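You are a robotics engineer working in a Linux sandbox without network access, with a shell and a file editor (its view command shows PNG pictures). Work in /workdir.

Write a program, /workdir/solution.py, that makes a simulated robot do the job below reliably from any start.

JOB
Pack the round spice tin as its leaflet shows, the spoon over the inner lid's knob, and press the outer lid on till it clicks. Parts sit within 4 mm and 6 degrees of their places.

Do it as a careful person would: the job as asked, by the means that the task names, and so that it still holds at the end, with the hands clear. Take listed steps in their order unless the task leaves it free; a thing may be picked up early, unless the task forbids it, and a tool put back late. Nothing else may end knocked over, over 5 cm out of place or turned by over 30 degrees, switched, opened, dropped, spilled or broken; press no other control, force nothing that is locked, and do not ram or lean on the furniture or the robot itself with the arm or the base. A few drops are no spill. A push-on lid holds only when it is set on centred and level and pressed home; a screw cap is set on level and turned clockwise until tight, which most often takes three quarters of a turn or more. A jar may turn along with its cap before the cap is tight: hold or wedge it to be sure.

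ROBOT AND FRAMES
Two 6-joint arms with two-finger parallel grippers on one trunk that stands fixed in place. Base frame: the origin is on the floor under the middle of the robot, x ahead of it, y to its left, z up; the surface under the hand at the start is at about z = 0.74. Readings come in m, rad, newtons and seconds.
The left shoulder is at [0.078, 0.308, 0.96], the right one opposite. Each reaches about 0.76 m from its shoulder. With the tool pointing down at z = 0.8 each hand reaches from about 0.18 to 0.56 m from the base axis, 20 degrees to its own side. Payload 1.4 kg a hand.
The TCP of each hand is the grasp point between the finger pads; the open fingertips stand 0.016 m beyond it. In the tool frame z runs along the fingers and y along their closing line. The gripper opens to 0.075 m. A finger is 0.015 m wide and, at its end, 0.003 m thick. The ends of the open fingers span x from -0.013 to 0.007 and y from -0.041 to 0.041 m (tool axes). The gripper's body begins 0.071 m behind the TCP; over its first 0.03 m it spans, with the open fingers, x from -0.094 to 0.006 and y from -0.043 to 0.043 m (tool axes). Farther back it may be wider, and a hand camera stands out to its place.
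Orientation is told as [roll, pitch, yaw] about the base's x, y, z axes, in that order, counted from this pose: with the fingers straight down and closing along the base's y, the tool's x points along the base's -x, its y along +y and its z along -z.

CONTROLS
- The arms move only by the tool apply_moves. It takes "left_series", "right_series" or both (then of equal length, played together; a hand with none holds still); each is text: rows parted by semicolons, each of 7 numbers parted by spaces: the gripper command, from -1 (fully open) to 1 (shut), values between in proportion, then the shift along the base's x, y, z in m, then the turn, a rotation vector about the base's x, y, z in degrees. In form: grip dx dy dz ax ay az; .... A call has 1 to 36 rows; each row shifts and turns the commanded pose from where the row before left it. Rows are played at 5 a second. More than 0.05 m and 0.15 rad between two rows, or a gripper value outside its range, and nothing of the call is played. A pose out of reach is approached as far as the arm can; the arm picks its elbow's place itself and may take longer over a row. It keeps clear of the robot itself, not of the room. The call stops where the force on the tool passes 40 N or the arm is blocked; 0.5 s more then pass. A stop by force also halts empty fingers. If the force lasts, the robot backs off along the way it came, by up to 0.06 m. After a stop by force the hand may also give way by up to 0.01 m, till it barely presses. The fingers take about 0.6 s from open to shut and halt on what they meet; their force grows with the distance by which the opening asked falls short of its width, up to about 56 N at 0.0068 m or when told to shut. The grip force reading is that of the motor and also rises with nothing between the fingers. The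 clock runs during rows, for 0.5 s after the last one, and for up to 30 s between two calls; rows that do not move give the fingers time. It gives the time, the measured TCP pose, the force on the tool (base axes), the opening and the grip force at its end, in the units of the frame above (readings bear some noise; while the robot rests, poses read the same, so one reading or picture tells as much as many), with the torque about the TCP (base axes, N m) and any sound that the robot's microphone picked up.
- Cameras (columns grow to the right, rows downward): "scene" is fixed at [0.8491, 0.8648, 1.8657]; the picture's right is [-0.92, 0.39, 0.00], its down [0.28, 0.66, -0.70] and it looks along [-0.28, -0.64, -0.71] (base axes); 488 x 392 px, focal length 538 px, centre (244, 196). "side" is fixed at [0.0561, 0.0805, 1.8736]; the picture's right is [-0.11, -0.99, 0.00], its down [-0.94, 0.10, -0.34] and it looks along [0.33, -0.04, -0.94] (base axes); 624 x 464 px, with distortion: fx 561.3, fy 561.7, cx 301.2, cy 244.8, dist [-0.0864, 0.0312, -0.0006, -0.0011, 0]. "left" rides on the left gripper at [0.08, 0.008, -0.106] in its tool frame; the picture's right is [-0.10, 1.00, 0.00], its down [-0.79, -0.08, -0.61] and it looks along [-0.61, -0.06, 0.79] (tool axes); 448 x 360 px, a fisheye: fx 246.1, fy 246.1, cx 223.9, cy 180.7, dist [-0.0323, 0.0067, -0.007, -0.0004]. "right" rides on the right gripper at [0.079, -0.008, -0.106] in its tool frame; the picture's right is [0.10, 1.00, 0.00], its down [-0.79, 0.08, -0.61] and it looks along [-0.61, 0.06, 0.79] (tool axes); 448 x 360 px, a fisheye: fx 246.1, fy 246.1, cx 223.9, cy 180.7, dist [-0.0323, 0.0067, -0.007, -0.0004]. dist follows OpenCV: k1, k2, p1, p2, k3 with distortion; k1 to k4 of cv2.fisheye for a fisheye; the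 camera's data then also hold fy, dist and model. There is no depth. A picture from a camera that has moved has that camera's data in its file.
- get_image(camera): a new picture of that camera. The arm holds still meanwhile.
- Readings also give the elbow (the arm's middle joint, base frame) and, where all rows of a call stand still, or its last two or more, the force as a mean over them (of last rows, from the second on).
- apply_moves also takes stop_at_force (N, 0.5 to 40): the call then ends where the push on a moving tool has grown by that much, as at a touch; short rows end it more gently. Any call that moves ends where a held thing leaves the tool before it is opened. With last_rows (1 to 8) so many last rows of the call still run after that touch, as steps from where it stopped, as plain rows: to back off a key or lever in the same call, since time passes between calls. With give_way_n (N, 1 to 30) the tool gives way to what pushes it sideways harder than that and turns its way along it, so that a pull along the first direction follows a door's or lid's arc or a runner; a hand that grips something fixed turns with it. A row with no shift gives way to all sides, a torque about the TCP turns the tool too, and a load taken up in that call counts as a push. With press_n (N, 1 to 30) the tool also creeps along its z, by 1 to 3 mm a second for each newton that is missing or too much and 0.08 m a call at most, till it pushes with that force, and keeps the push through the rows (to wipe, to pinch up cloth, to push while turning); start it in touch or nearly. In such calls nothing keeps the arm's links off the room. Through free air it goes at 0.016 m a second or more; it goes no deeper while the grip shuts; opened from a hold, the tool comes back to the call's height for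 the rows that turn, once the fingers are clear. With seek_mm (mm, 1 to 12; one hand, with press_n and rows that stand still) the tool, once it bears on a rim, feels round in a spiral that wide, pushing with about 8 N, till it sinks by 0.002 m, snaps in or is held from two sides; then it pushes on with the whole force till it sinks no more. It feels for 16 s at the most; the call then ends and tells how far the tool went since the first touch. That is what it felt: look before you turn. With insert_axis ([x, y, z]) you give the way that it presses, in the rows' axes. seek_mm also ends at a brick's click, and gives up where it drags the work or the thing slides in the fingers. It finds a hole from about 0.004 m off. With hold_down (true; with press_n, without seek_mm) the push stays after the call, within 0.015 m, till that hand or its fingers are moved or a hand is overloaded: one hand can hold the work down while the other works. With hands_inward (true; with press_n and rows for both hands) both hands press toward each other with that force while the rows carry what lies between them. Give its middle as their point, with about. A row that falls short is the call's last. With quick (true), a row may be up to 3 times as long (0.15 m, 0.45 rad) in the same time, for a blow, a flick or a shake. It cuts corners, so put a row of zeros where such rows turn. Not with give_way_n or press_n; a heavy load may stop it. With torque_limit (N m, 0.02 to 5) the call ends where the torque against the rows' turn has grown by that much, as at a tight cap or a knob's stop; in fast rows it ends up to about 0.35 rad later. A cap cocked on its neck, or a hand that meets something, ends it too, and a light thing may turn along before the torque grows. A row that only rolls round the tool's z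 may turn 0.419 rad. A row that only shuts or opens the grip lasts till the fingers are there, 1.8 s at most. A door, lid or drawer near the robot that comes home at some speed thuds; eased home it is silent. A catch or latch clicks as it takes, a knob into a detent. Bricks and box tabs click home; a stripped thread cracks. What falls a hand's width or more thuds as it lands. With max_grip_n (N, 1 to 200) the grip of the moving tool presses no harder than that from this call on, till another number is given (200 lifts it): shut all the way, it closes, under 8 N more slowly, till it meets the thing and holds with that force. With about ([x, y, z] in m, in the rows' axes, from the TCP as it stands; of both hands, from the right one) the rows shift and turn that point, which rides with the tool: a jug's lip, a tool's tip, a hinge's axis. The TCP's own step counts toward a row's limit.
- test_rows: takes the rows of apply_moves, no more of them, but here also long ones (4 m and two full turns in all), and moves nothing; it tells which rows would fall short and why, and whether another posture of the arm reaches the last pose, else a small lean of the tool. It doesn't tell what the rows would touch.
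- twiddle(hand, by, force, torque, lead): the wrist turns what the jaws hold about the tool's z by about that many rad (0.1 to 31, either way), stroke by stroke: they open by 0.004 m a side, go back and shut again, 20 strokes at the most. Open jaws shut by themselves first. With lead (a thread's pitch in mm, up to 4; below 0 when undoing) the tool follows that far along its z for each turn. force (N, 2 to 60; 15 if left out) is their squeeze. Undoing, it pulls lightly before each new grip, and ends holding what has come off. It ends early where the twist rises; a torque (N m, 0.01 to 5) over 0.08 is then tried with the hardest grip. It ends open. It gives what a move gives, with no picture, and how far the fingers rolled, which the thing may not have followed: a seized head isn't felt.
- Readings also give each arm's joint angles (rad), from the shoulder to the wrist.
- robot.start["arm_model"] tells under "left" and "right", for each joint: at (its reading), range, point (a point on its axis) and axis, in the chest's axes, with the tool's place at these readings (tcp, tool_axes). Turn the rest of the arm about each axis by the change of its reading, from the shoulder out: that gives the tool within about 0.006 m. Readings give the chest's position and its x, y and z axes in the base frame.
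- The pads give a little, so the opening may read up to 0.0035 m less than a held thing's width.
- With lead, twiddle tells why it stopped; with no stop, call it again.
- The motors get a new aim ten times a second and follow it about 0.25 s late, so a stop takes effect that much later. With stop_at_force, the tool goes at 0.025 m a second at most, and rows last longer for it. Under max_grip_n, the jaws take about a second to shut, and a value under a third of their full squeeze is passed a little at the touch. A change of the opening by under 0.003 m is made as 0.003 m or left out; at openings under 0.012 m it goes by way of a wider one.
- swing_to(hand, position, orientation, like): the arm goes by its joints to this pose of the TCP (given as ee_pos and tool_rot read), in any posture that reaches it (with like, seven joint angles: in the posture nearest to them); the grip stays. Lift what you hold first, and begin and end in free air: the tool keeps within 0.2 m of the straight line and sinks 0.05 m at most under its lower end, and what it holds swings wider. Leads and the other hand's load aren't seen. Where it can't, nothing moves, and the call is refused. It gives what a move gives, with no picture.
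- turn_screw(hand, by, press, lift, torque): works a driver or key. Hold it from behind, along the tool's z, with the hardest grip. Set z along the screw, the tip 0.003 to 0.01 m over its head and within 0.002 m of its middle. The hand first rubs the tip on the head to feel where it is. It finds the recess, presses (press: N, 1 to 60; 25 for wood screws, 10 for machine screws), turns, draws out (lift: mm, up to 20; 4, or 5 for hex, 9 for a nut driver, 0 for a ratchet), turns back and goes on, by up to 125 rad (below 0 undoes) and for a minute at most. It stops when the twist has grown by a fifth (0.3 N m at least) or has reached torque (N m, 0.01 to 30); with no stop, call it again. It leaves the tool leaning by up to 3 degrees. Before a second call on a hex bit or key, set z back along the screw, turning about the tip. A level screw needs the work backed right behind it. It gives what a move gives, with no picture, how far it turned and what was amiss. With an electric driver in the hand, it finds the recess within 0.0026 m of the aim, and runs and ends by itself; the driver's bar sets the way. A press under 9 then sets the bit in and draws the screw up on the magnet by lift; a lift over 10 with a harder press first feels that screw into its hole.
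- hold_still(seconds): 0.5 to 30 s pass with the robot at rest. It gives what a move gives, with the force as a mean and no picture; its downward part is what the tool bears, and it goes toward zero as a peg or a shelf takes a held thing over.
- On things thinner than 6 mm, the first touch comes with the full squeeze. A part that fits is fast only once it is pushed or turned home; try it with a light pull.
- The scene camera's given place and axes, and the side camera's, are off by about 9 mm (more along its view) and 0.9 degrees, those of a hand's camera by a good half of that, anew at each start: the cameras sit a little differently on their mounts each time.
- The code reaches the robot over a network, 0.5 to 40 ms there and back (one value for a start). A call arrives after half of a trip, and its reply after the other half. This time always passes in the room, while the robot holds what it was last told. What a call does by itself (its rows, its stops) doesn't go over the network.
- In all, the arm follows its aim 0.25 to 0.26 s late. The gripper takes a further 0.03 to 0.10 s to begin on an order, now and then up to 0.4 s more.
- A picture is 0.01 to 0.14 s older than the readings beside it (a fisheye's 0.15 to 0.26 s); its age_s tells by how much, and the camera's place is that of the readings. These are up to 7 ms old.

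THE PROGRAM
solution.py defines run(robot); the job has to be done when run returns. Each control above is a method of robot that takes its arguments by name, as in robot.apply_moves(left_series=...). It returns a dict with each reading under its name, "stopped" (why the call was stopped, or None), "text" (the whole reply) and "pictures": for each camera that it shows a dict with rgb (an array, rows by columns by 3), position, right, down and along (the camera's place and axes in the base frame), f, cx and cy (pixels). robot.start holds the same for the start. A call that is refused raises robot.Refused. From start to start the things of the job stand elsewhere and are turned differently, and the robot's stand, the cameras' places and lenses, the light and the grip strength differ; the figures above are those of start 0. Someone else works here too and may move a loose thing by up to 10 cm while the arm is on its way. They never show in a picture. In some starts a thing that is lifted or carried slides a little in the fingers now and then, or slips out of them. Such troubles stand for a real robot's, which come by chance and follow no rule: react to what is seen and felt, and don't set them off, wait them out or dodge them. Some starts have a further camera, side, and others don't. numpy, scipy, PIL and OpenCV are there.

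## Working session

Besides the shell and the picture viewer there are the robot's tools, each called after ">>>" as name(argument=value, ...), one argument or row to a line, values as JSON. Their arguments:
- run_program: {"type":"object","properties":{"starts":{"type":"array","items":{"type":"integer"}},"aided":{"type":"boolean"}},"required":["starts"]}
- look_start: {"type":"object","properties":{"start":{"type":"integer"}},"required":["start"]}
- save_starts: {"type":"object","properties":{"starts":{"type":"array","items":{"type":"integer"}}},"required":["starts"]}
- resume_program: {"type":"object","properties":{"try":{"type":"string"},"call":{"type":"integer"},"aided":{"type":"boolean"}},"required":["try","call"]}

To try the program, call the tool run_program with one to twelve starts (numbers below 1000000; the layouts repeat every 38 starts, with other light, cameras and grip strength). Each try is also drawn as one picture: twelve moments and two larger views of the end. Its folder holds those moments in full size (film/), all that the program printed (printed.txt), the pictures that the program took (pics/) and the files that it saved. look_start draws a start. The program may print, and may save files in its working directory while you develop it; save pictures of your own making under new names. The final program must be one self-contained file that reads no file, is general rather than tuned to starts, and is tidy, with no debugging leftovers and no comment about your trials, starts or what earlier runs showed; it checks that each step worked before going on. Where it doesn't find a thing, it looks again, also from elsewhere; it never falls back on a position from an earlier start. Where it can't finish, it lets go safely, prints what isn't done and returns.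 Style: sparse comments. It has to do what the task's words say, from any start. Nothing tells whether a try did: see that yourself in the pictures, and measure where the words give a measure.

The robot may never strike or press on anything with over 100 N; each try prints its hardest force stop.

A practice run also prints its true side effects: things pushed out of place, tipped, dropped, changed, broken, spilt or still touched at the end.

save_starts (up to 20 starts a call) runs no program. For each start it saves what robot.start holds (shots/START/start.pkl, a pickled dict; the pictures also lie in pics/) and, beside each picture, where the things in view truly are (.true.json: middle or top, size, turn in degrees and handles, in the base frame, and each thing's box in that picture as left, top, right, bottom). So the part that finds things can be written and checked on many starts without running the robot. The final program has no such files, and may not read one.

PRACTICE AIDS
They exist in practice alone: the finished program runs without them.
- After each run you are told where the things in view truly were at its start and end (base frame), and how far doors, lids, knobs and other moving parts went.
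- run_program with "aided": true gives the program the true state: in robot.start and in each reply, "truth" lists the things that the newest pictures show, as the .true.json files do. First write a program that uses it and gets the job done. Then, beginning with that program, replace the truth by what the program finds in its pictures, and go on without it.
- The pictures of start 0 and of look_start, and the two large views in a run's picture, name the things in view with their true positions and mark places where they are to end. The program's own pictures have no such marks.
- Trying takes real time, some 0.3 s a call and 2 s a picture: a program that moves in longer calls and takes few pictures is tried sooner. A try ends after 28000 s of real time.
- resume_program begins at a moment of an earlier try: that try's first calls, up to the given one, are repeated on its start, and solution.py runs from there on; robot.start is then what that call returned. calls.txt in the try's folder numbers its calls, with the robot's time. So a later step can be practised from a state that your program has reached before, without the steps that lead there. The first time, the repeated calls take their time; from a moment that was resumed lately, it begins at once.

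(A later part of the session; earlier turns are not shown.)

```bash
cd /workdir; cat src/55_scene.py
```

```text
# ---------------------------------------------------------------- finding things

NAMES = ["tin", *SPICES, "inner lid", "spoon", "outer lid"]
COLOUR_SPREAD = np.array([0.25, 0.12, 0.08])


def colour_distances(colour):
    return {name: norm((usual - colour) / COLOUR_SPREAD) for name, (usual, _) in SPICES.items()}


class Scene:
    """Finds the things in the hands' pictures and keeps track of them."""

    def __init__(self, robot):
        self.robot, self.belief = robot, Belief()
        self.arms = {hand: Arm(robot, self.belief, hand) for hand in SIDE}
        self.arms["left"].other, self.arms["right"].other = self.arms["right"], self.arms["left"]
        self.tin, self.inner, self.outer, self.spoon, self.leaflet, self.trial = (
            Thing(self.belief, name, shape) for name, shape in (
                ("tin", TIN), ("inner lid", INNER_LID), ("outer lid", OUTER_LID), ("spoon", SPOON),
                ("leaflet", LEAFLET), ("trial", TIN)))
        self.things, self.cups = [self.tin, self.inner, self.outer, self.spoon], []
        self.spices, self.last_places, self.numbers, self.leaflet_votes = {}, {}, itertools.count(1), 0.0
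        # The corners of the rectangle that is known to be table. It grows to take in every part seen on it.
        self.table = np.array([[0.30, -0.45], [0.56, 0.17]])
        self.pictures = {hand: Picture(robot.start["pictures"][hand]) for hand in SIDE}

    def named(self, name):
        return self.spices.get(name) or next((thing for thing in self.things if thing.name == name), None)

    def get(self, name):
        """The thing of this name, if it is known where it is."""
        thing = self.named(name)
        return thing if thing and thing.known and (thing.carrier or not thing.doubted) else None

    def picture(self, arm):
        self.pictures[arm.hand] = Picture(self.robot.get_image(camera=arm.hand)["pictures"][arm.hand])
        return self.pictures[arm.hand]

    def look(self, arm, search=False):
        picture = self.picture(arm)
        view = View(arm, picture, self.things)
        unsure = [arm.hand] * bool(self.belief.spread(arm.hand)[3:5].max() > 0.03)
        unsure += [thing.name for thing in (self.tin, self.spoon) if thing.known and not thing.turn_known]
        view.learn([thing for thing in self.things if not thing.astray], *unsure[:1])
        for thing in self.things:
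            if thing.astray:
                continue
            if thing is arm.load and view.match.get(thing, 1) < 0.55:
                view.refit(thing, slack(0.004, 0.004, 0.1, 0.15))
            elif view.misses(thing):
                view.refit(thing, slack(0.005, yaw=self.turn_spread(thing, 0.01)))
            if view.confirms(thing) or view.misses(thing):
                thing.doubted = view.misses(thing)
                thing.sightings = 0 if thing.doubted else thing.sightings + (view.match[thing] > 0.6)
        if search or any(thing.known and thing.doubted and not thing.carrier for thing in self.things):
            self.find_discs(view)
            self.find_cups(view)
            self.find_spoon(view)
        for cup in self.cups:
            eye = cup.pose.into(view.camera.p) - CUP_HEIGHT * UP
            plain = unit(eye)[2] > 0.55 and norm(eye) > 0.17 and not cup.carrier and not cup.fallen
            if plain and view.confirms(cup) and view.share[cup] > 0.8:
                cup.colours.append((view.spice_colour(cup.pose), view.match[cup] / norm(eye) ** 2))
        self.name_cups()
        for name in filter(self.get, NAMES):
            thing = self.get(name)
            self.last_places[name] = thing.xy
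            if thing.sightings > 1 and not thing.carrier and not thing.fallen and view.confirms(thing):
                self.take_in(thing)
        picture.fields = {}
        return view

    def take_in(self, thing):
        corners = np.vstack([self.table, thing.hull[:, :2]])
        self.table = np.array([corners.min(0), corners.max(0)])

    def grasped(self, arm, thing, grip):
        pose, across = thing.pose, arm.pose.R[:, 1]
        if thing.shape is not SPOON:
            ahead = unit(np.cross(across, pose.R[:, 2]))
            pose = Pose(pose.p, np.stack([ahead, across, np.cross(ahead, across)], 1))
        shift = across * arm.pose.into(pose.out(grip.point))[1]
        thing.put(pose.moved(-shift), [0.0015, 0.001, 0.0015, 0.02, 0.03, 0.15 * (thing.shape is SPOON) + 1e-5],
                  arm, thing.fallen)
        arm.load, arm.held_width = thing, arm.width

    def released(self, arm, z, carrier):
        thing, pose, arm.load = arm.load, arm.load.pose, None
        spread = slack(0.0015 + 0.015 * tilt(pose.R), 0.0004, 0.003, 0.1 * (thing.shape is SPOON))
        thing.put(Pose(at(pose.p, z), rz(bearing(pose.R[:, 0]))), spread, carrier)
        thing.sightings = 0 if carrier else thing.sightings

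    def lose(self, thing):
        """It is no longer known where the thing is, and what is packed nearby has to be seen again."""
        place = thing.xy
        for name in filter(lambda name: self.named(name) is thing, NAMES):
            self.last_places[name] = place
            self.spices.pop(name, None)
        thing.rest = thing.carrier = None
        if thing in self.cups:
            self.forget(thing)
        for other in self.things:
            if other.carrier is self.tin and norm(other.xy - place) < 0.15:
                other.sightings = 0
                other.loosen(slack(0.002, yaw=self.turn_spread(other, 0.002)))

    def in_tin(self, xy):
        return self.tin.known and norm(xy - self.tin.xy) < TIN.radius

    def turn_spread(self, thing, shift):
        """How far a thing may have turned that has shifted so far; nil if it is round and looks the same."""
        if thing.shape is SPOON:
            return 0.15
        return min(3 * shift, 0.15) * any(t.carrier is thing and norm(t.rest.p[:2]) > 0.02 for t in self.things)

    @staticmethod
    def anywhere(thing):
        return slack(0.1, 0.0003, 0.002, 0.3 * (thing.shape is SPOON))

    def wanted(self, view, thing):
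        return not thing.carrier and not view.confirms(thing)

    def vacant(self, view, xy, radius, hollow=False):
        """No thing that is packed or that the picture confirms is in the way; for the tin, its contents are not."""
        others = [t for t in self.things if t.known and not self.wanted(view, t) and not isinstance(t.carrier, Arm)
                  and not (hollow and (t.carrier or t in self.cups and norm(t.xy - xy) < 0.07))]
        return all(norm(t.pose.out(np.array([x, 0, 0]))[:2] - xy) > r + radius - 0.012
                   for t in others for x, r, _, _ in t.shape.solids)

    def attempt(self, view, shape, pose, reach, share=0.5):
        """How well a thing of this shape fits near the pose, if that share of it is in sight."""
        self.trial.shape = shape
        self.trial.put(pose, self.anywhere(self.trial))
        parts = view.parts([self.trial])
        if view.share[self.trial] < share or len(parts) < shape.telling:
            return 0.0
        fit = view.fit(parts, None, reach)
        return (fit.matches[self.trial] + fit.weakest[self.trial]) / 2 - 0.01 * max(fit.strain - 8, 0)

    def accept(self, view, thing, pose, reach):
        if thing is self.tin and thing.known:
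            self.shift_tin(pose.p[:2])
        else:
            thing.put(pose, self.anywhere(thing))
        view.learn([thing], None, reach)
        thing.doubted, thing.sightings = not view.confirms(thing), 1

    def shift_tin(self, xy):
        """The tin is found elsewhere. Its contents came along, and may have been taken for other cups meanwhile."""
        shift = xy - self.tin.xy
        self.tin.loosen(slack(0.1, yaw=self.turn_spread(self.tin, norm(shift))))
        self.tin.rest = self.tin.rest.moved(at(shift, 0))
        for thing in list(self.things) if norm(shift) > 0.005 else ():
            if thing.carrier is self.tin:
                thing.doubted, thing.sightings = False, 0
                thing.loosen(slack(0.0015))
            elif thing in self.cups and not thing.carrier and not thing.fallen and self.in_tin(thing.xy):
                self.forget(thing)

    def find_discs(self, view):
        for _ in range(3):
            places, trials = view.places(0.006), []
            discs = [thing for thing in (self.tin, self.inner, self.outer) if self.wanted(view, thing)]
            tops = {thing: thing.shape.outlines[0].points[0, 2] * UP for thing in discs}
            for disc in discs if len(places) else ():
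                votes = view.votes([disc.shape.outlines[0].only(np.s_[::3])], places, 0.0, 3.0)
                for ray in view.camera.into(places[peaks(places, votes, 0.08, 0.05, 3)] + tops[disc]):
                    poses = {thing: Pose(view.ground(ray, TABLE + top[2]) - top) for thing, top in tops.items()}
                    trials += [(self.attempt(view, thing.shape, pose, 12), thing, pose) for thing, pose in poses.items()
                               if self.vacant(view, pose.p[:2], 0.085, hollow=thing is self.tin)]
            match, thing, pose = max(trials, key=lambda trial: trial[0], default=(0, None, None))
            if match < 0.7:
                return
            self.accept(view, thing, pose, 12)

    def find_cups(self, view):
        places = view.places(0.003)
        votes = view.votes([round_outline(0.027, 0.042, 20)], places, 0.0, 1.2)
        for ray in view.camera.into(places[peaks(places, votes, 0.22, 0.04, 12)] + CUP_HEIGHT * UP):
            floor = TABLE + FLOOR * self.in_tin(view.ground(ray, TABLE + CUP_HEIGHT)[:2])
            pose, behind = Pose(at(view.ground(ray, floor + CUP_HEIGHT), floor)), view.ground(ray, floor)
            if not self.vacant(view, pose.p[:2], 0.028):
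                continue
            # The foot of a cup behind can look like a rim.
            needed = 0.68 if self.vacant(view, behind[:2], 0.028) else 0.85
            colour = view.spice_colour(pose)
            name, distance = min(colour_distances(colour).items(), key=lambda item: item[1])
            if distance < 4 and self.attempt(view, CUPS[name], pose, 4, 0.6) > needed:
                for old in [c for c in self.cups if self.wanted(view, c) and norm(c.xy - pose.p[:2]) < 0.04]:
                    self.forget(old)
                self.accept(view, self.new_cup(name, colour), pose, 4)

    def new_cup(self, name, colour):
        cup = Thing(self.belief, f"cup {next(self.numbers)}", CUPS[name])
        cup.colours.append((colour, 1.0))
        self.cups.append(cup)
        self.things.append(cup)
        return cup

    def forget(self, cup):
        self.cups.remove(cup)
        self.things.remove(cup)

    def name_cups(self):
        """Give each spice that is still on the table the cup that suits its colour best."""
        used = {name: cup for name, cup in self.spices.items() if cup.carrier}
        cups = [cup for cup in self.cups if not cup.carrier]
        names = [name for name in SPICES if name not in used]
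        cost = np.zeros((len(cups), len(names)))
        for row, cup in zip(cost, cups):
            colours, weights = zip(*cup.colours)
            distance = colour_distances(np.average(colours, 0, weights))
            row[:] = [min(distance[name], 5) ** 2 + 8 / (1 + cup.sightings) for name in names]
        self.spices = {**used, **{names[j]: cups[i] for i, j in zip(*linear_sum_assignment(cost)) if cost[i, j] < 25}}
        for name, cup in self.spices.items():
            cup.shape = CUPS[name]
        for cup in cups:
            if cup.doubted and cup not in self.spices.values():
                self.forget(cup)

    def find_spoon(self, view):
        places = view.places(0.0025)
        if not self.wanted(view, self.spoon) or not len(places):
            return
        votes = view.votes([round_outline(0.0135, 0.011, 14)], places, 0.0, 1.2)
        ends = [places[k] for k in peaks(places, votes, 0.15, 0.012, 40) if self.vacant(view, places[k, :2], 0.02)]
        if not ends:
            return
        yaws = np.tile(np.radians(np.arange(0, 360, 3.0)), 2 * len(ends))
        rings = np.repeat(ends, 240, 0)
        rings[:, :2] -= along(yaws).T * np.tile(np.repeat([0.0, BOWL], 120), len(ends))[:, None]
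        votes = view.votes([SPOON.outlines[k].only(np.s_[::2]) for k in (0, 2, 4, 5)], rings, yaws, 1.2)
        poses = [Pose(rings[k], rz(yaws[k])) for k in peaks(rings, votes, 0.15, 0.02, 3)]
        poses += [pose @ Pose([BOWL, 0, 0], rz(np.pi)) for pose in poses[:1]]
        match, pose = max([(self.attempt(view, SPOON, pose, 4, 0.92), pose) for pose in poses
                           if view.shows_spoon(pose)], key=lambda trial: trial[0], default=(0, None))
        if match > 0.55:
            self.accept(view, self.spoon, pose, 4)

    def find_fallen(self, views, name, xy, reach):
        """The support and the pose, lying or propped up near xy, that these pictures show best."""
        shape, random = CUPS.get(name) or self.named(name).shape, np.random.default_rng(0)
        n, middle = int(4000 + reach ** 2 * 1.2e6), shape.hull.mean(0)
        standing = [t for t in self.things if t.trusted and t is not self.named(name)]
        cups = np.reshape([t.hull.mean(0) for t in standing if t in self.cups], (-1, 3))
        # Each guess holds the middle's x and y, the height above the table, the lean about x and y, and the yaw.
        leans = random.uniform(0, 0.5, n)
        if name in SPICES:
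            leans = np.where(np.arange(n) % 2, random.uniform(0, 1.9, n), random.choice([1.52] * 7 + [np.pi], n))
        guesses = np.c_[xy + (reach * np.sqrt(random.random(n)) * along(random.uniform(0, 2 * np.pi, n))).T,
                        random.uniform(0, 0.06, n) * (np.arange(n) % 2),
                        (leans * along(random.uniform(0, 2 * np.pi, n))).T, random.uniform(0, 2 * np.pi, n)]
        for blur, kept, spread in ((3.5, 500, 1), (2.5, 150, 0.5), (1.5, 60, 0.25), (1.0, 1, 0)):
            propped = sum(np.linalg.norm(guesses[:, :2] - t.xy, axis=1) < t.shape.radius + shape.radius / 2 for t in standing)
            guesses[:, 2] = np.maximum(guesses[:, 2], 0) * (propped > 0)
            R = (Rotation.from_rotvec(guesses[:, [3, 4, 5]] * [1, 1, 0]) * Rotation.from_rotvec(guesses[:, 5:] * UP)).as_matrix()
            middles = np.c_[guesses[:, :2], TABLE + guesses[:, 2] - ((shape.hull - middle) @ R[:, 2].T).min(0)]
            votes = np.mean([view.support(shape, middles - R @ middle, R, blur) for view in views], 0)
            votes[(np.linalg.norm(middles[:, None] - cups, axis=2) < 0.036).any(1)] = -1
            best = np.argsort(-votes)[:kept]
            guesses = np.repeat(guesses[best], 6000 // kept, 0)
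            guesses += random.normal(0, spread, guesses.shape) * [0.005, 0.005, 0.005, 0.2, 0.2, 0.2]
        return votes[best[0]], Pose(middles[best[0]] - R[best[0]] @ middle, R[best[0]])

    def accept_fallen(self, views, name, pose):
        thing = self.named(name) or self.spices.setdefault(name, self.new_cup(name, SPICES[name][0]))
        if name in SPICES:
            # The ends of a cup have the same outline, but its mouth lies in the shade.
            def brightness(pose):
                return max(views, key=lambda view: unit(pose.into(view.camera.p))[2]).end_brightness(pose)

            flipped = pose @ Pose(0.043 * UP, rx(np.pi))
            pose = min(pose, flipped, key=brightness) if abs(pose.R[2, 2]) < 0.4 else pose
        thing.put(pose, slack(0.002, 0.002, 0.05, 0.05 * (thing.shape is SPOON)), fallen=True)
        thing.doubted, thing.sightings = False, 2

    def find_leaflet(self, view):
        x, y, yaws = (a.ravel() for a in np.meshgrid(np.arange(0.5, 0.85, 0.008), np.arange(-0.3, 0.3, 0.012),
                                                     np.arange(-0.45, 0.46, 0.04)))
        places = np.stack([x, y, np.full(len(x), TABLE)], 1)
        votes = self.leaflet_votes = self.leaflet_votes + view.votes(LEAFLET.outlines, places, yaws, 2.5)
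        if votes.max() > 0.12:
            self.leaflet.put(Pose(places[votes.argmax()], rz(yaws[votes.argmax()])), slack())
```

```bash
cd /workdir; cat src/60_plan.py
```

```text
# ---------------------------------------------------------------- planning

TRAVEL_HEIGHT = 0.072
PITCHES = np.radians([-20, -10, 0, 8, 15, 20, 25, 30, 35, 40, 45, 50, 56])
HEADINGS = np.radians(np.arange(-110, 111, 10))
RELAY_COST = 3.0

Carry = collections.namedtuple("Carry", "cost arm grip pitch turned yaw spot")
NO_CARRY = Carry(np.inf, *[None] * 6)


def hand_points(opening):
    z = -np.sort(-np.r_[np.arange(0.016, -0.024, -0.004), np.linspace(-0.024, -0.062, 6)])
    front, back, thickness = (np.interp(-z, -FINGER_SECTIONS[:, 0], FINGER_SECTIONS[:, k]) for k in (1, 2, 3))
    finger = np.vstack([np.c_[front + k * (back - front), opening / 2 + outer * thickness, z]
                        for k, outer in ((0, 0), (0, 1), (0.5, 1), (1, 1))])
    return np.vstack([finger, finger * [1, -1, 1], HAND_BODY])


class Room:
    """What stands in a hand's way, each thing taken as solid down to the table.

    A wall runs along the table's right edge, and the things of another job stand beyond its left edge.
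    """

    def __init__(self, scene, without=None):
        things = [t for t in scene.things if t.known and t is not without and not isinstance(t.carrier, Arm)
                  and (t.carrier or t is scene.tin or not t.doubted)]
        self.solids = np.array([[*t.pose.out(np.array([x, 0, top])), radius, t.shape is TIN]
                                for t in things for x, radius, _, top in t.shape.solids]
                               + [[*at(shoulder(hand), 1.25), 0.062, False] for hand in SIDE])
        self.leaflet = scene.leaflet.pose if scene.leaflet.known else None
        self.table, self.wall = scene.table, scene.table[0, 1] - 0.012

    def clearance(self, points, centre=None):
        """The least gap around each set of points; about a centre inside the tin, that is hollow."""
        x, y, z = np.moveaxis(points, -1, 0)
        gap = np.minimum(np.maximum(x - BEAM_FRONT, z - BEAM_TOP), y - self.wall)
        for beyond in (0.04, 0.16):
            gap = np.minimum(gap, np.maximum(self.table[1, 1] - y, z - TABLE - 2 * beyond) + beyond)
        for *middle, top, radius, hollow in self.solids:
            across = np.hypot(x - middle[0], y - middle[1]) - radius
            if hollow and centre is not None and norm(centre - middle) < radius:
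                across = -across - 0.002
            gap = np.minimum(gap, np.maximum(across, z - top))
        if self.leaflet:
            x, y, z = np.moveaxis(self.leaflet.into(points), -1, 0)
            slope = (z * LEAFLET_DEPTH - x * LEAFLET_HEIGHT) / np.hypot(LEAFLET_DEPTH, LEAFLET_HEIGHT)
            gap = np.minimum(gap, np.max([np.abs(y) - LEAFLET_HALF, slope, z - LEAFLET_HEIGHT], 0) - 0.008)
        return gap.min(-1)

    def gaps(self, poses, points, centre=None):
        return self.clearance(np.array([pose.out(points) for pose in poses]), centre)


def lift_strain(arm, tool):
    return arm.strain(tool) + arm.strain(tool.moved(TRAVEL_HEIGHT * UP), 0.01) / 2


def ways(arm, room, pose, grips, fine=False):
    """The cost and the turn of each way to hold a thing at this pose. Round things count the best turn alone."""
    outward, best = bearing(pose.p - shoulder(arm.hand)), {}
    for grip in grips:
        holds = []
        for pitch, turned in itertools.product(PITCHES, outward + HEADINGS if grip.turns is None else grip.turns):
            tool = pose @ grip.hold(turned, pitch)
            cost = lift_strain(arm, tool) + ((pitch - 0.15) / (0.25 if fine else 0.5)) ** 2
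            if cost < np.inf and grip.pitches[0] < pitch < grip.pitches[1]:
                holds.append((cost, pitch, turned, tool))
        if holds:
            points = hand_points(grip.width + 0.005 if fine else grip.opening)
            gaps = room.gaps([tool for *_, tool in holds], points, pose.p[:2])
            for (cost, pitch, turned, _), gap in zip(holds, gaps + (0.006 if fine else 0.0)):
                cost += 30 * np.exp(-gap / 0.003) + 2 * np.exp(-gap / 0.012) + grip.cost
                key = grip, pitch, None if grip.turns is None else turned
                if gap > 0.002 and cost < best.get(key, (np.inf,))[0]:
                    best[key] = cost, turned
    return best


def link(arm, here, there, goal, spot=None):
    """The cheapest carry between two sets of ways."""
    carries = [Carry(here[key][0] + there[key][0], arm, key[0], key[1], here[key][1],
                     bearing(goal.R[:, 0]) + (there[key][1] if key[2] is None else 0.0), spot)
               for key in here if key in there]
    return min(carries, key=lambda carry: carry.cost, default=NO_CARRY)


def free_spots(room, thing, arm, count):
    """Roomy places on the table that this arm and the right one reach with ease."""
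    radius = min(thing.shape.radius, 0.095)
    near, far = np.maximum(room.table[0] + radius + 0.015, [0.27, -0.42]), np.minimum(room.table[1] - radius, [0.58, 0.24])
    x, y = np.meshgrid(np.arange(near[0], far[0], 0.015), np.arange(near[1], far[1], 0.015))
    places = np.stack([x.ravel(), y.ravel(), np.full(x.size, TABLE)], 1)
    gap = room.clearance(places[:, None] + circle(radius, 0.0, 16))
    stretch = sum((np.linalg.norm((places - shoulder(hand))[:, :2], axis=1) - 0.38) ** 2 for hand in {arm.hand, "right"})
    votes = np.where(gap > 0.015, 10 + np.minimum(gap, 0.06) / 0.02 - stretch / 0.01, -1)
    return places[peaks(places, votes, 0, 0.05, count)]


def plan_carry(scene, thing, goal):
    """How to bring a thing to its goal in the tin: at once with the right hand, or by way of a free spot."""
    right, room, shape = scene.arms["right"], Room(scene, thing), thing.shape
    packed = scene.in_tin(thing.xy)
    at_goal = ways(right, room, goal, shape.grips[:1], fine=True)
    here = {arm: ways(arm, room, thing.frame, shape.grips, packed) for arm in scene.arms.values()}
    best = link(right, here[right], at_goal, goal)
    for arm in here:
        if min([cost for cost, _ in here[arm].values()], default=np.inf) + RELAY_COST > best.cost:
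            continue
        for spot in free_spots(room, thing, arm, 4):
            outward = bearing(spot - shoulder("right"))
            for yaw in outward + np.radians([0, 45, -45, 90, -90]) if shape is SPOON else [0.0]:
                pose = Pose(spot - at(along(yaw) * BOWL / 2 * (shape is SPOON), 0), rz(yaw))
                first = link(arm, here[arm], ways(arm, room, pose, shape.grips), pose, pose.p)
                second = link(right, ways(right, room, pose, shape.grips[:1]), at_goal, goal)
                if first.cost + second.cost + RELAY_COST < best.cost:
                    best = first._replace(cost=first.cost + second.cost + RELAY_COST)
    if best.cost == np.inf:
        raise Trouble("no hand can get at it")
    return best


def plan_rescue(scene, thing):
    """How to take a thing that has fallen, so that it can be stood up, or at least be turned part of the way."""
    room, pose, best = Room(scene, thing), thing.pose, NO_CARRY
    grips = thing.shape.grips + SIDE_GRIPS * (thing in scene.cups)
    for arm, grip in itertools.product(scene.arms.values(), grips):
        turns = bearing(pose.R[2]) + np.radians(np.arange(0, 360, 10)) if grip.turns is None else grip.turns
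        points = hand_points(min(grip.opening, grip.width + 0.012))
        for turned, pitch in itertools.product(turns, np.radians(np.arange(-150, 210, 10))):
            tool = pose @ grip.hold(turned, pitch)
            lean, left_over = tilt(-tool.R), max(0, pitch - 0.8, -pitch - 0.4)
            cost = grip.cost + (lean / 0.5) ** 2 + (tool.R[2, 1] / 0.25) ** 2 + 30 * min(left_over, 1) ** 2 + 5 * left_over
            if lean < 1.05 and grip.pitches[0] < pitch < grip.pitches[1] and cost < best.cost:
                gap = min(room.gaps([tool], points, pose.p[:2])[0], 3 * (tool.out(points)[:, 2].min() - TABLE))
                cost += lift_strain(arm, tool) + 15 * np.exp(-gap / 0.003)
                if gap > -0.006 and cost < best.cost:
                    best = Carry(cost, arm, grip, pitch, turned, None, None)
    if best is NO_CARRY:
        raise Trouble("no hand can get at it where it fell")
    return best


def plan_rest(scene, arm):
    """The pose in which to set the load down on a free spot, as upright as the arm allows."""
    room, local, points, best = Room(scene), arm.load.local, hand_points(OPEN), (np.inf, None)
    for spot in free_spots(room, arm.load, arm, 5):
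        for heading, pitch in itertools.product(bearing(spot - shoulder(arm.hand)) + HEADINGS[1::2], [-0.9, -0.7, -0.5, *PITCHES]):
            rest = Pose(spot, tool_axes(heading, pitch) @ local.R)
            rest = rest.moved((TABLE - rest.out(arm.load.shape.hull)[:, 2].min()) * UP)
            tool = rest @ local.inv()
            cost = lift_strain(arm, tool) + (tilt(rest.R) / 0.15) ** 2
            if cost < best[0] and room.gaps([tool], points)[0] > 0.008:
                best = cost, rest
    if best[1] is None:
        raise Trouble("there is no free spot to set it down")
    return best[1]


def ways_between(arm, a, b):
    """Poses to pass: none, one drawn in toward the robot, or those that the joints pass on their own."""
    straight = line(arm.hand, a, b, 0.02)
    middle = straight[(len(straight) - 1) // 2]
    inward = at(np.array([0.40, -0.15 * SIDE[arm.hand]]) - middle.p[:2], 0)
    joints = np.linspace(arm.joints_for(a), arm.joints_for(b), 7)[1:-1]
    return [[], [middle.moved(0.4 * inward)], [middle.moved(inward)],
            [arm.true_pose(q, 0.0, arm.belief[arm.hand]) for q in joints]]


def plan_route(scene, arm, goal):
    """Poses that lead to the goal: straight up, over all that stands about, and straight down."""
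    points, room, best = hand_points(arm.width), Room(scene), (-np.inf, None)
    if arm.load:
        points = np.vstack([points, arm.pose.into(arm.load.hull)])
    enough = np.clip(room.gaps([arm.pose, goal], points).min() - 0.002, 0.004, 0.013)
    for height in TABLE + TRAVEL_HEIGHT + np.array([0, 0.02, 0.05, 0.09, 0.13]):
        a, b = (pose.moved(max(0, height - pose.out(points)[:, 2].min()) * UP) for pose in (arm.pose, goal))
        for passed in ways_between(arm, a, b):
            path = [pose for start, end in zip([a, *passed], [*passed, b]) for pose in line(arm.hand, start, end, 0.02)]
            over_table = [pose.out(points)[:, 2].min() - TABLE - 0.03 for pose in path]
            short = np.array([max(0.0, 0.02 - arm.leeway(pose)[1].min()) for pose in path])
            gap = min(0.013, (np.minimum(room.gaps(path, points), over_table) - 0.25 * short).min())
            if gap > 0 and gap - 0.1 * short.max() > best[0] + 0.001:
                best = gap - 0.1 * short.max(), [a, *passed, b, goal]
            if best[0] >= enough:
                return best[1]
    if best[1] is None:
        raise Trouble(f"there is no clear way for the {arm.hand} hand")
    return best[1]


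def visible_share(scene, arm, tool, thing):
    return in_sight(scene.pictures[arm.hand], tool @ arm.mount, thing.hull, []).mean()


def plan_viewpoint(scene, arm, point, way):
    """A pose from which the camera sees the point from about this way, clear of the fingers; None if there is none."""
    room, points, outward = Room(scene), hand_points(OPEN), bearing(point - shoulder(arm.hand))
    aims = unit(np.array([[0, -0.33, 1], [0, -0.55, 1], [0.5, -0.3, 1], [-0.5, -0.3, 1], [0.8, 0, 1], [-0.8, 0, 1]]))
    options, best = [], (np.inf, None)
    for heading, pitch, lean, aim in itertools.product(HEADINGS[1::2], np.radians([-15, 0, 12, 24, 36]), (0, 0.4), aims):
        R = rz(outward) @ ry(-lean) @ tool_axes(heading, pitch)
        tool = Pose(point - R @ arm.mount.out(0.24 * aim), R)
        tool = tool.moved(max(0.0, TABLE + 0.115 - tool.out(points)[:, 2].min()) * UP)
        aside = norm(unit(tool.out(arm.mount.p) - point) - unit(way))
        options.append(((pitch / 0.4) ** 2 + 5 * lean + 3 * aim[0] ** 2 + (aside / 0.12) ** 2, tool))
    for cost, tool in sorted(options, key=lambda option: option[0]):
        if cost < best[0] and cost + arm.strain(tool) < best[0] and room.gaps([tool], points)[0] > 0.02:
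            shown = in_sight(scene.pictures[arm.hand], tool @ arm.mount, point + circle(0.04, 0.0, 12), [])
            best = min(best, (cost + arm.strain(tool) + 30 * (1 - shown.mean()), tool), key=lambda option: option[0])
    return best[1]
```

```bash
cd /workdir; cat src/70_job.py
```

```text
# ---------------------------------------------------------------- handling

PARK = {"right": Pose([0.28, -0.37, 0.98], tool_axes(-0.1)), "left": Pose([0.28, 0.43, 0.98], tool_axes(0.5))}
# Position, heading and pitch of the poses from which the hands look over the table.
VANTAGES = {"right": [(0.40, -0.25, 0.98, 0, 0), (0.29, -0.26, 0.99, 0, 0), (0.55, -0.35, 0.95, 0, 18),
                      (0.48, -0.14, 0.96, 25, 10), (0.31, -0.06, 0.99, 10, 0)],
            "left": [(0.30, 0.14, 0.99, -10, 0), (0.42, 0.16, 0.97, 0, 5), (0.55, 0.20, 0.95, 0, 22),
                     (0.46, 0.05, 0.95, -30, 15), (0.31, 0.03, 0.97, -70, 5)]}


class Handling:
    """Looking for, taking and setting down the things, each step checked by eye and by feel."""

    def __init__(self, robot):
        self.scene = Scene(robot)
        self.tin, self.right = self.scene.tin, self.scene.arms["right"]
        self.random = np.random.default_rng(1)

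    def park(self, arm):
        if norm(arm.pose.p - PARK[arm.hand].p) > 0.03:
            arm.travel(*plan_route(self.scene, arm, PARK[arm.hand]))

    def go(self, arm, pose):
        self.park(arm.other)
        arm.travel(*plan_route(self.scene, arm, pose))

    def look_from(self, arm, pose, search):
        """The view from this pose; None if the hand does not get there."""
        try:
            self.go(arm, pose)
        except Trouble as trouble:
            print(f"On the way to look: {trouble}")
            return None
        return self.scene.look(arm, search)

    def vantages(self, arm):
        """The poses from which a hand looks over the table, each leant as far as the wrist needs."""
        for x, y, z, heading, pitch in VANTAGES[arm.hand]:
            poses = [Pose([x, y, z - k / 100], tool_axes(*np.radians([heading, pitch + 4 * k]))) for k in range(4)]
            for pose in poses:
                if arm.strain(pose) < np.inf and Room(self.scene).gaps([pose], hand_points(OPEN))[0] > 0.02:
                    yield pose
                    break

    def calibrate(self, arm):
        for pose in self.vantages(arm):
            mount, match = calibrate_mount(arm.hand, self.scene.pictures[arm.hand], arm.width)
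            if match > 0.6:
                arm.mount = mount
                return
            self.go(arm, pose)
            self.scene.picture(arm)
        raise Trouble(f"the {arm.hand} camera does not show its fingers")

    def survey(self):
        """Look over the whole table with both hands."""
        for arm in self.scene.arms.values():
            for pose in self.vantages(arm):
                view = self.look_from(arm, pose, search=True)
                if view:
                    self.scene.find_leaflet(view)
        self.sweep(NAMES, 3)

    def found(self, names):
        return all(thing and (thing.carrier or thing.sightings > 1) for thing in map(self.scene.get, names))

    def arm_for(self, xy):
        return self.scene.arms["right" if xy[1] < 0.06 else "left"]

    def sweep(self, names, rounds):
        """Look at the table part by part from near, and again at what was only glimpsed, till these things are found."""
        for y, x in list(itertools.product((0.24, 0.10, -0.08, -0.24, -0.40), (0.69, 0.54, 0.39, 0.25))) * rounds:
            for name in names:
                thing = self.scene.get(name)
                if thing and not self.found([name]):
                    self.inspect(self.arm_for(thing.xy), thing.hull.mean(0), search=True)
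            if self.found(names):
                return
            xy = [x, y] + self.random.uniform(-0.03, 0.03, 2)
            self.inspect(self.arm_for(xy), at(xy, TABLE + 0.03), search=True)
        if not self.found(names):
            raise Trouble("not found: " + ", ".join(name for name in names if not self.found([name])))

    def inspect(self, arm, point, way=UP, search=False):
        pose = plan_viewpoint(self.scene, arm, point, way)
        return pose and self.look_from(arm, pose, search)

    def search_near(self, name, xy):
        """Look around a place from several sides, for the thing standing and then for it fallen."""
        arm, views, turned = self.arm_for(xy), [], self.random.uniform(0, 2 * np.pi)
        for way in (UP, *circle(0.5, 1.0, 3) @ rz(turned)):
            if self.found([name]):
                return
            views += filter(None, [self.inspect(arm, at(xy, TABLE + 0.03), way, search=True)])
        if self.found([name]) or name == "tin" or not views:
            return
        _, pose = self.scene.find_fallen(views, name, xy, 0.17)
        middle, axis = pose.out(0.02 * UP), at(along(bearing(pose.R[:, 2])), 0)
        views = list(filter(None, [self.inspect(arm, middle, way, search=True) for way in (UP + axis, UP - axis, UP)]))
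        if views and not self.found([name]):
            support, pose = self.scene.find_fallen(views, name, middle[:2], 0.03)
            if support > 0.3:
                self.scene.accept_fallen(views, name, pose)

    def locate(self, name):
        """The thing of this name; if it is not where it was, look around there and then everywhere."""
        if name in self.scene.last_places:
            self.search_near(name, self.scene.last_places[name])
        self.sweep([name], 1)
        return self.scene.get(name)

    def check(self, arm, name, thing, planned):
        """Make sure by eye that the thing still is where the hand is going for it."""
        self.scene.look(arm)
        moved = twist_between(planned, thing.frame)
        if self.scene.get(name) is not thing or thing.astray or norm(moved[:2]) > 0.012 or abs(moved[5]) > 0.2:
            raise Trouble("it is no longer where it was")

    def take(self, name, carry):
        arm, grip, thing = carry.arm, carry.grip, self.scene.get(name)
        planned, tight = thing.frame, self.scene.in_tin(thing.xy) and thing in self.scene.cups

        def grasp(height):
            return (thing.frame @ grip.hold(carry.turned, carry.pitch)).moved(height * UP)

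        arm.open(grip.width + 0.008 if tight else grip.opening)
        above = thing.hull[:, 2].max() - grasp(0.0).out(FINGERTIP)[2] + 0.008
        if visible_share(self.scene, arm, grasp(above + 0.04), thing) < 0.5:
            self.inspect(arm, thing.hull.mean(0))
        self.go(arm, grasp(above + 0.04))
        self.check(arm, name, thing, planned)
        arm.move(grasp(above))
        self.check(arm, name, thing, planned)
        arm.settle(grasp(above), 0.0012 if tight else 0.003, 0.005, 3)
        arm.move(grasp(0.0))
        if arm.miss(grasp(0.0))[2] < -0.007 or not (arm.settle(grasp(0.0), 0.0025, 0.002) or norm(arm.miss(grasp(0.0))) < 0.005):
            raise Trouble("the fingers did not get around it")
        arm.shut(grip.force)
        if abs(arm.width - grip.width) > 0.0035:
            raise Trouble(f"the fingers closed to {arm.width * 1000:.0f} mm instead of on it")
        self.scene.grasped(arm, thing, grip)
        clear = np.maximum(np.array([BEAM_FRONT + 0.014, Room(self.scene).wall + 0.02]) - thing.hull[:, :2].min(0), 0)
        low = arm.pose.moved(at(clear, 0.01))
        arm.move(low, low.moved(max(0.015, TABLE + TRAVEL_HEIGHT - 0.01 - thing.hull[:, 2].min()) * UP))
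        self.watch(arm)

    def watch(self, arm):
        """See how the load sits in the fingers."""
        view = self.scene.look(arm)
        if view.misses(arm.load) and abs(arm.width - arm.held_width) > 0.0015:
            raise Trouble("it has shifted in the fingers")

    @staticmethod
    def holding(arm, pose):
        """The tool's pose that brings the load to this pose."""
        return pose @ arm.load.pose.inv() @ arm.pose

    def align(self, arm, goal, across):
        """Bring the load to its goal in the air, till a new picture shows it there."""
        for _ in range(3):
            arm.settle(self.holding(arm, goal()), across, 0.0025)
            self.watch(arm)
            if norm((goal().p - arm.load.pose.p)[:2]) < 1.3 * across:
                return

    def pass_edge(self, arm, goal, edge, below, across):
        """Lower the load past an edge that is so high above its goal, to so far below that edge."""
        for attempt in range(7):
            scatter = 0.0012 * (attempt > 1) * along(2.4 * attempt)
            self.align(arm, lambda: goal().moved(at(scatter, edge + 0.005)), across)
            arm.move(self.holding(arm, goal().moved(at(scatter, edge - below))))
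            if arm.load.pose.p[2] < goal().p[2] + edge - min(below / 2, 0.005):
                return
        raise Trouble("it does not go in")

    def land(self, arm, goal, across, look=True):
        """Go down the last millimetres till the load stands; returns how far above its goal it stays."""
        if look:
            arm.move(self.holding(arm, goal().moved(0.005 * UP)))
            self.watch(arm)
        for _ in range(3):
            arm.move(self.holding(arm, goal()))
            miss = goal().p - arm.load.pose.p
            if norm(miss[:2]) < across and miss[2] > -0.002:
                break
        return -miss[2]

    def release(self, arm, z, carrier, play):
        arm.open(arm.width + play)
        self.scene.released(arm, z, carrier)
        arm.move(arm.pose.moved(0.015 * UP), arm.pose.moved(0.055 * UP), step=0.008)
        return self.scene.look(arm)

    def set_down(self, arm, spot):
        self.go(arm, self.holding(arm, spot.moved(0.055 * UP)))
        self.watch(arm)
        if Room(self.scene).clearance(spot.out(arm.load.shape.hull)) < 0.008:
            raise Trouble("the spot to set it down is taken")
        self.land(arm, lambda: spot, 0.01)
        self.release(arm, TABLE, None, 0.018)

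    def set_aside(self, name):
        carry = plan_rescue(self.scene, self.scene.get(name))
        self.take(name, carry)
        self.set_down(carry.arm, plan_rest(self.scene, carry.arm))

    def stand_up(self, name):
        """The thing of this name, standing; if it has fallen, it is first set upright on a free spot."""
        for _ in range(3):
            thing = self.locate(name)
            if not thing.fallen:
                return thing
            self.set_aside(name)
        raise Trouble("it does not stand")

    def free_hands(self):
        """Set down what is still held, and take note of what has slipped."""
        for arm in self.scene.arms.values():
            if arm.load and abs(arm.width - arm.held_width) < 0.005:
                self.set_down(arm, plan_rest(self.scene, arm))
            elif arm.load:
                self.scene.lose(arm.load)
                arm.load = None
                arm.move(arm.pose.moved(max(0.01, TABLE + 0.13 - arm.pose.p[2]) * UP))
                arm.open()
            elif arm.grip > 0.9:
                arm.open(arm.width + 0.02)

    def nudge(self, name, goal):
        """Slide a cup along the floor of the tin with the fingertips spread inside its rim."""
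        arm, cup, grip = self.right, self.scene.get(name), Grip(0, CUP_HEIGHT - 0.006, 0.022, 0.022, 0)
        outward = bearing(cup.pose.p - shoulder(arm.hand))
        holds = [grip.hold(outward + turned, pitch) for turned in HEADINGS[6:-6] for pitch in PITCHES[2:8]]
        hold = min(holds, key=lambda hold: arm.strain(cup.frame @ hold) + 5 * (1 + hold.R[2, 2]))
        arm.open(grip.opening)
        self.go(arm, (cup.frame @ hold).moved(0.04 * UP))
        self.check(arm, name, cup, cup.frame)
        if cup.doubted:
            raise Trouble(f"the {name} is not seen in the tin")
        arm.settle((cup.frame @ hold).moved(0.012 * UP), 0.003, 0.003)
        arm.settle(cup.frame @ hold, 0.0015, 0.0015, 3)
        arm.open(0.040)
        shift = at((goal().p - cup.pose.p)[:2], 0)
        cup.put(Pose(cup.pose.p + shift), slack(0.002, 0.0004, 0.003), self.tin)
        arm.settle((cup.frame @ hold).moved(0.0006 * unit(shift)), 0.0008, 0.003)
        arm.open(grip.opening)
        arm.move(arm.pose.moved(0.05 * UP))
        self.scene.look(arm)
```

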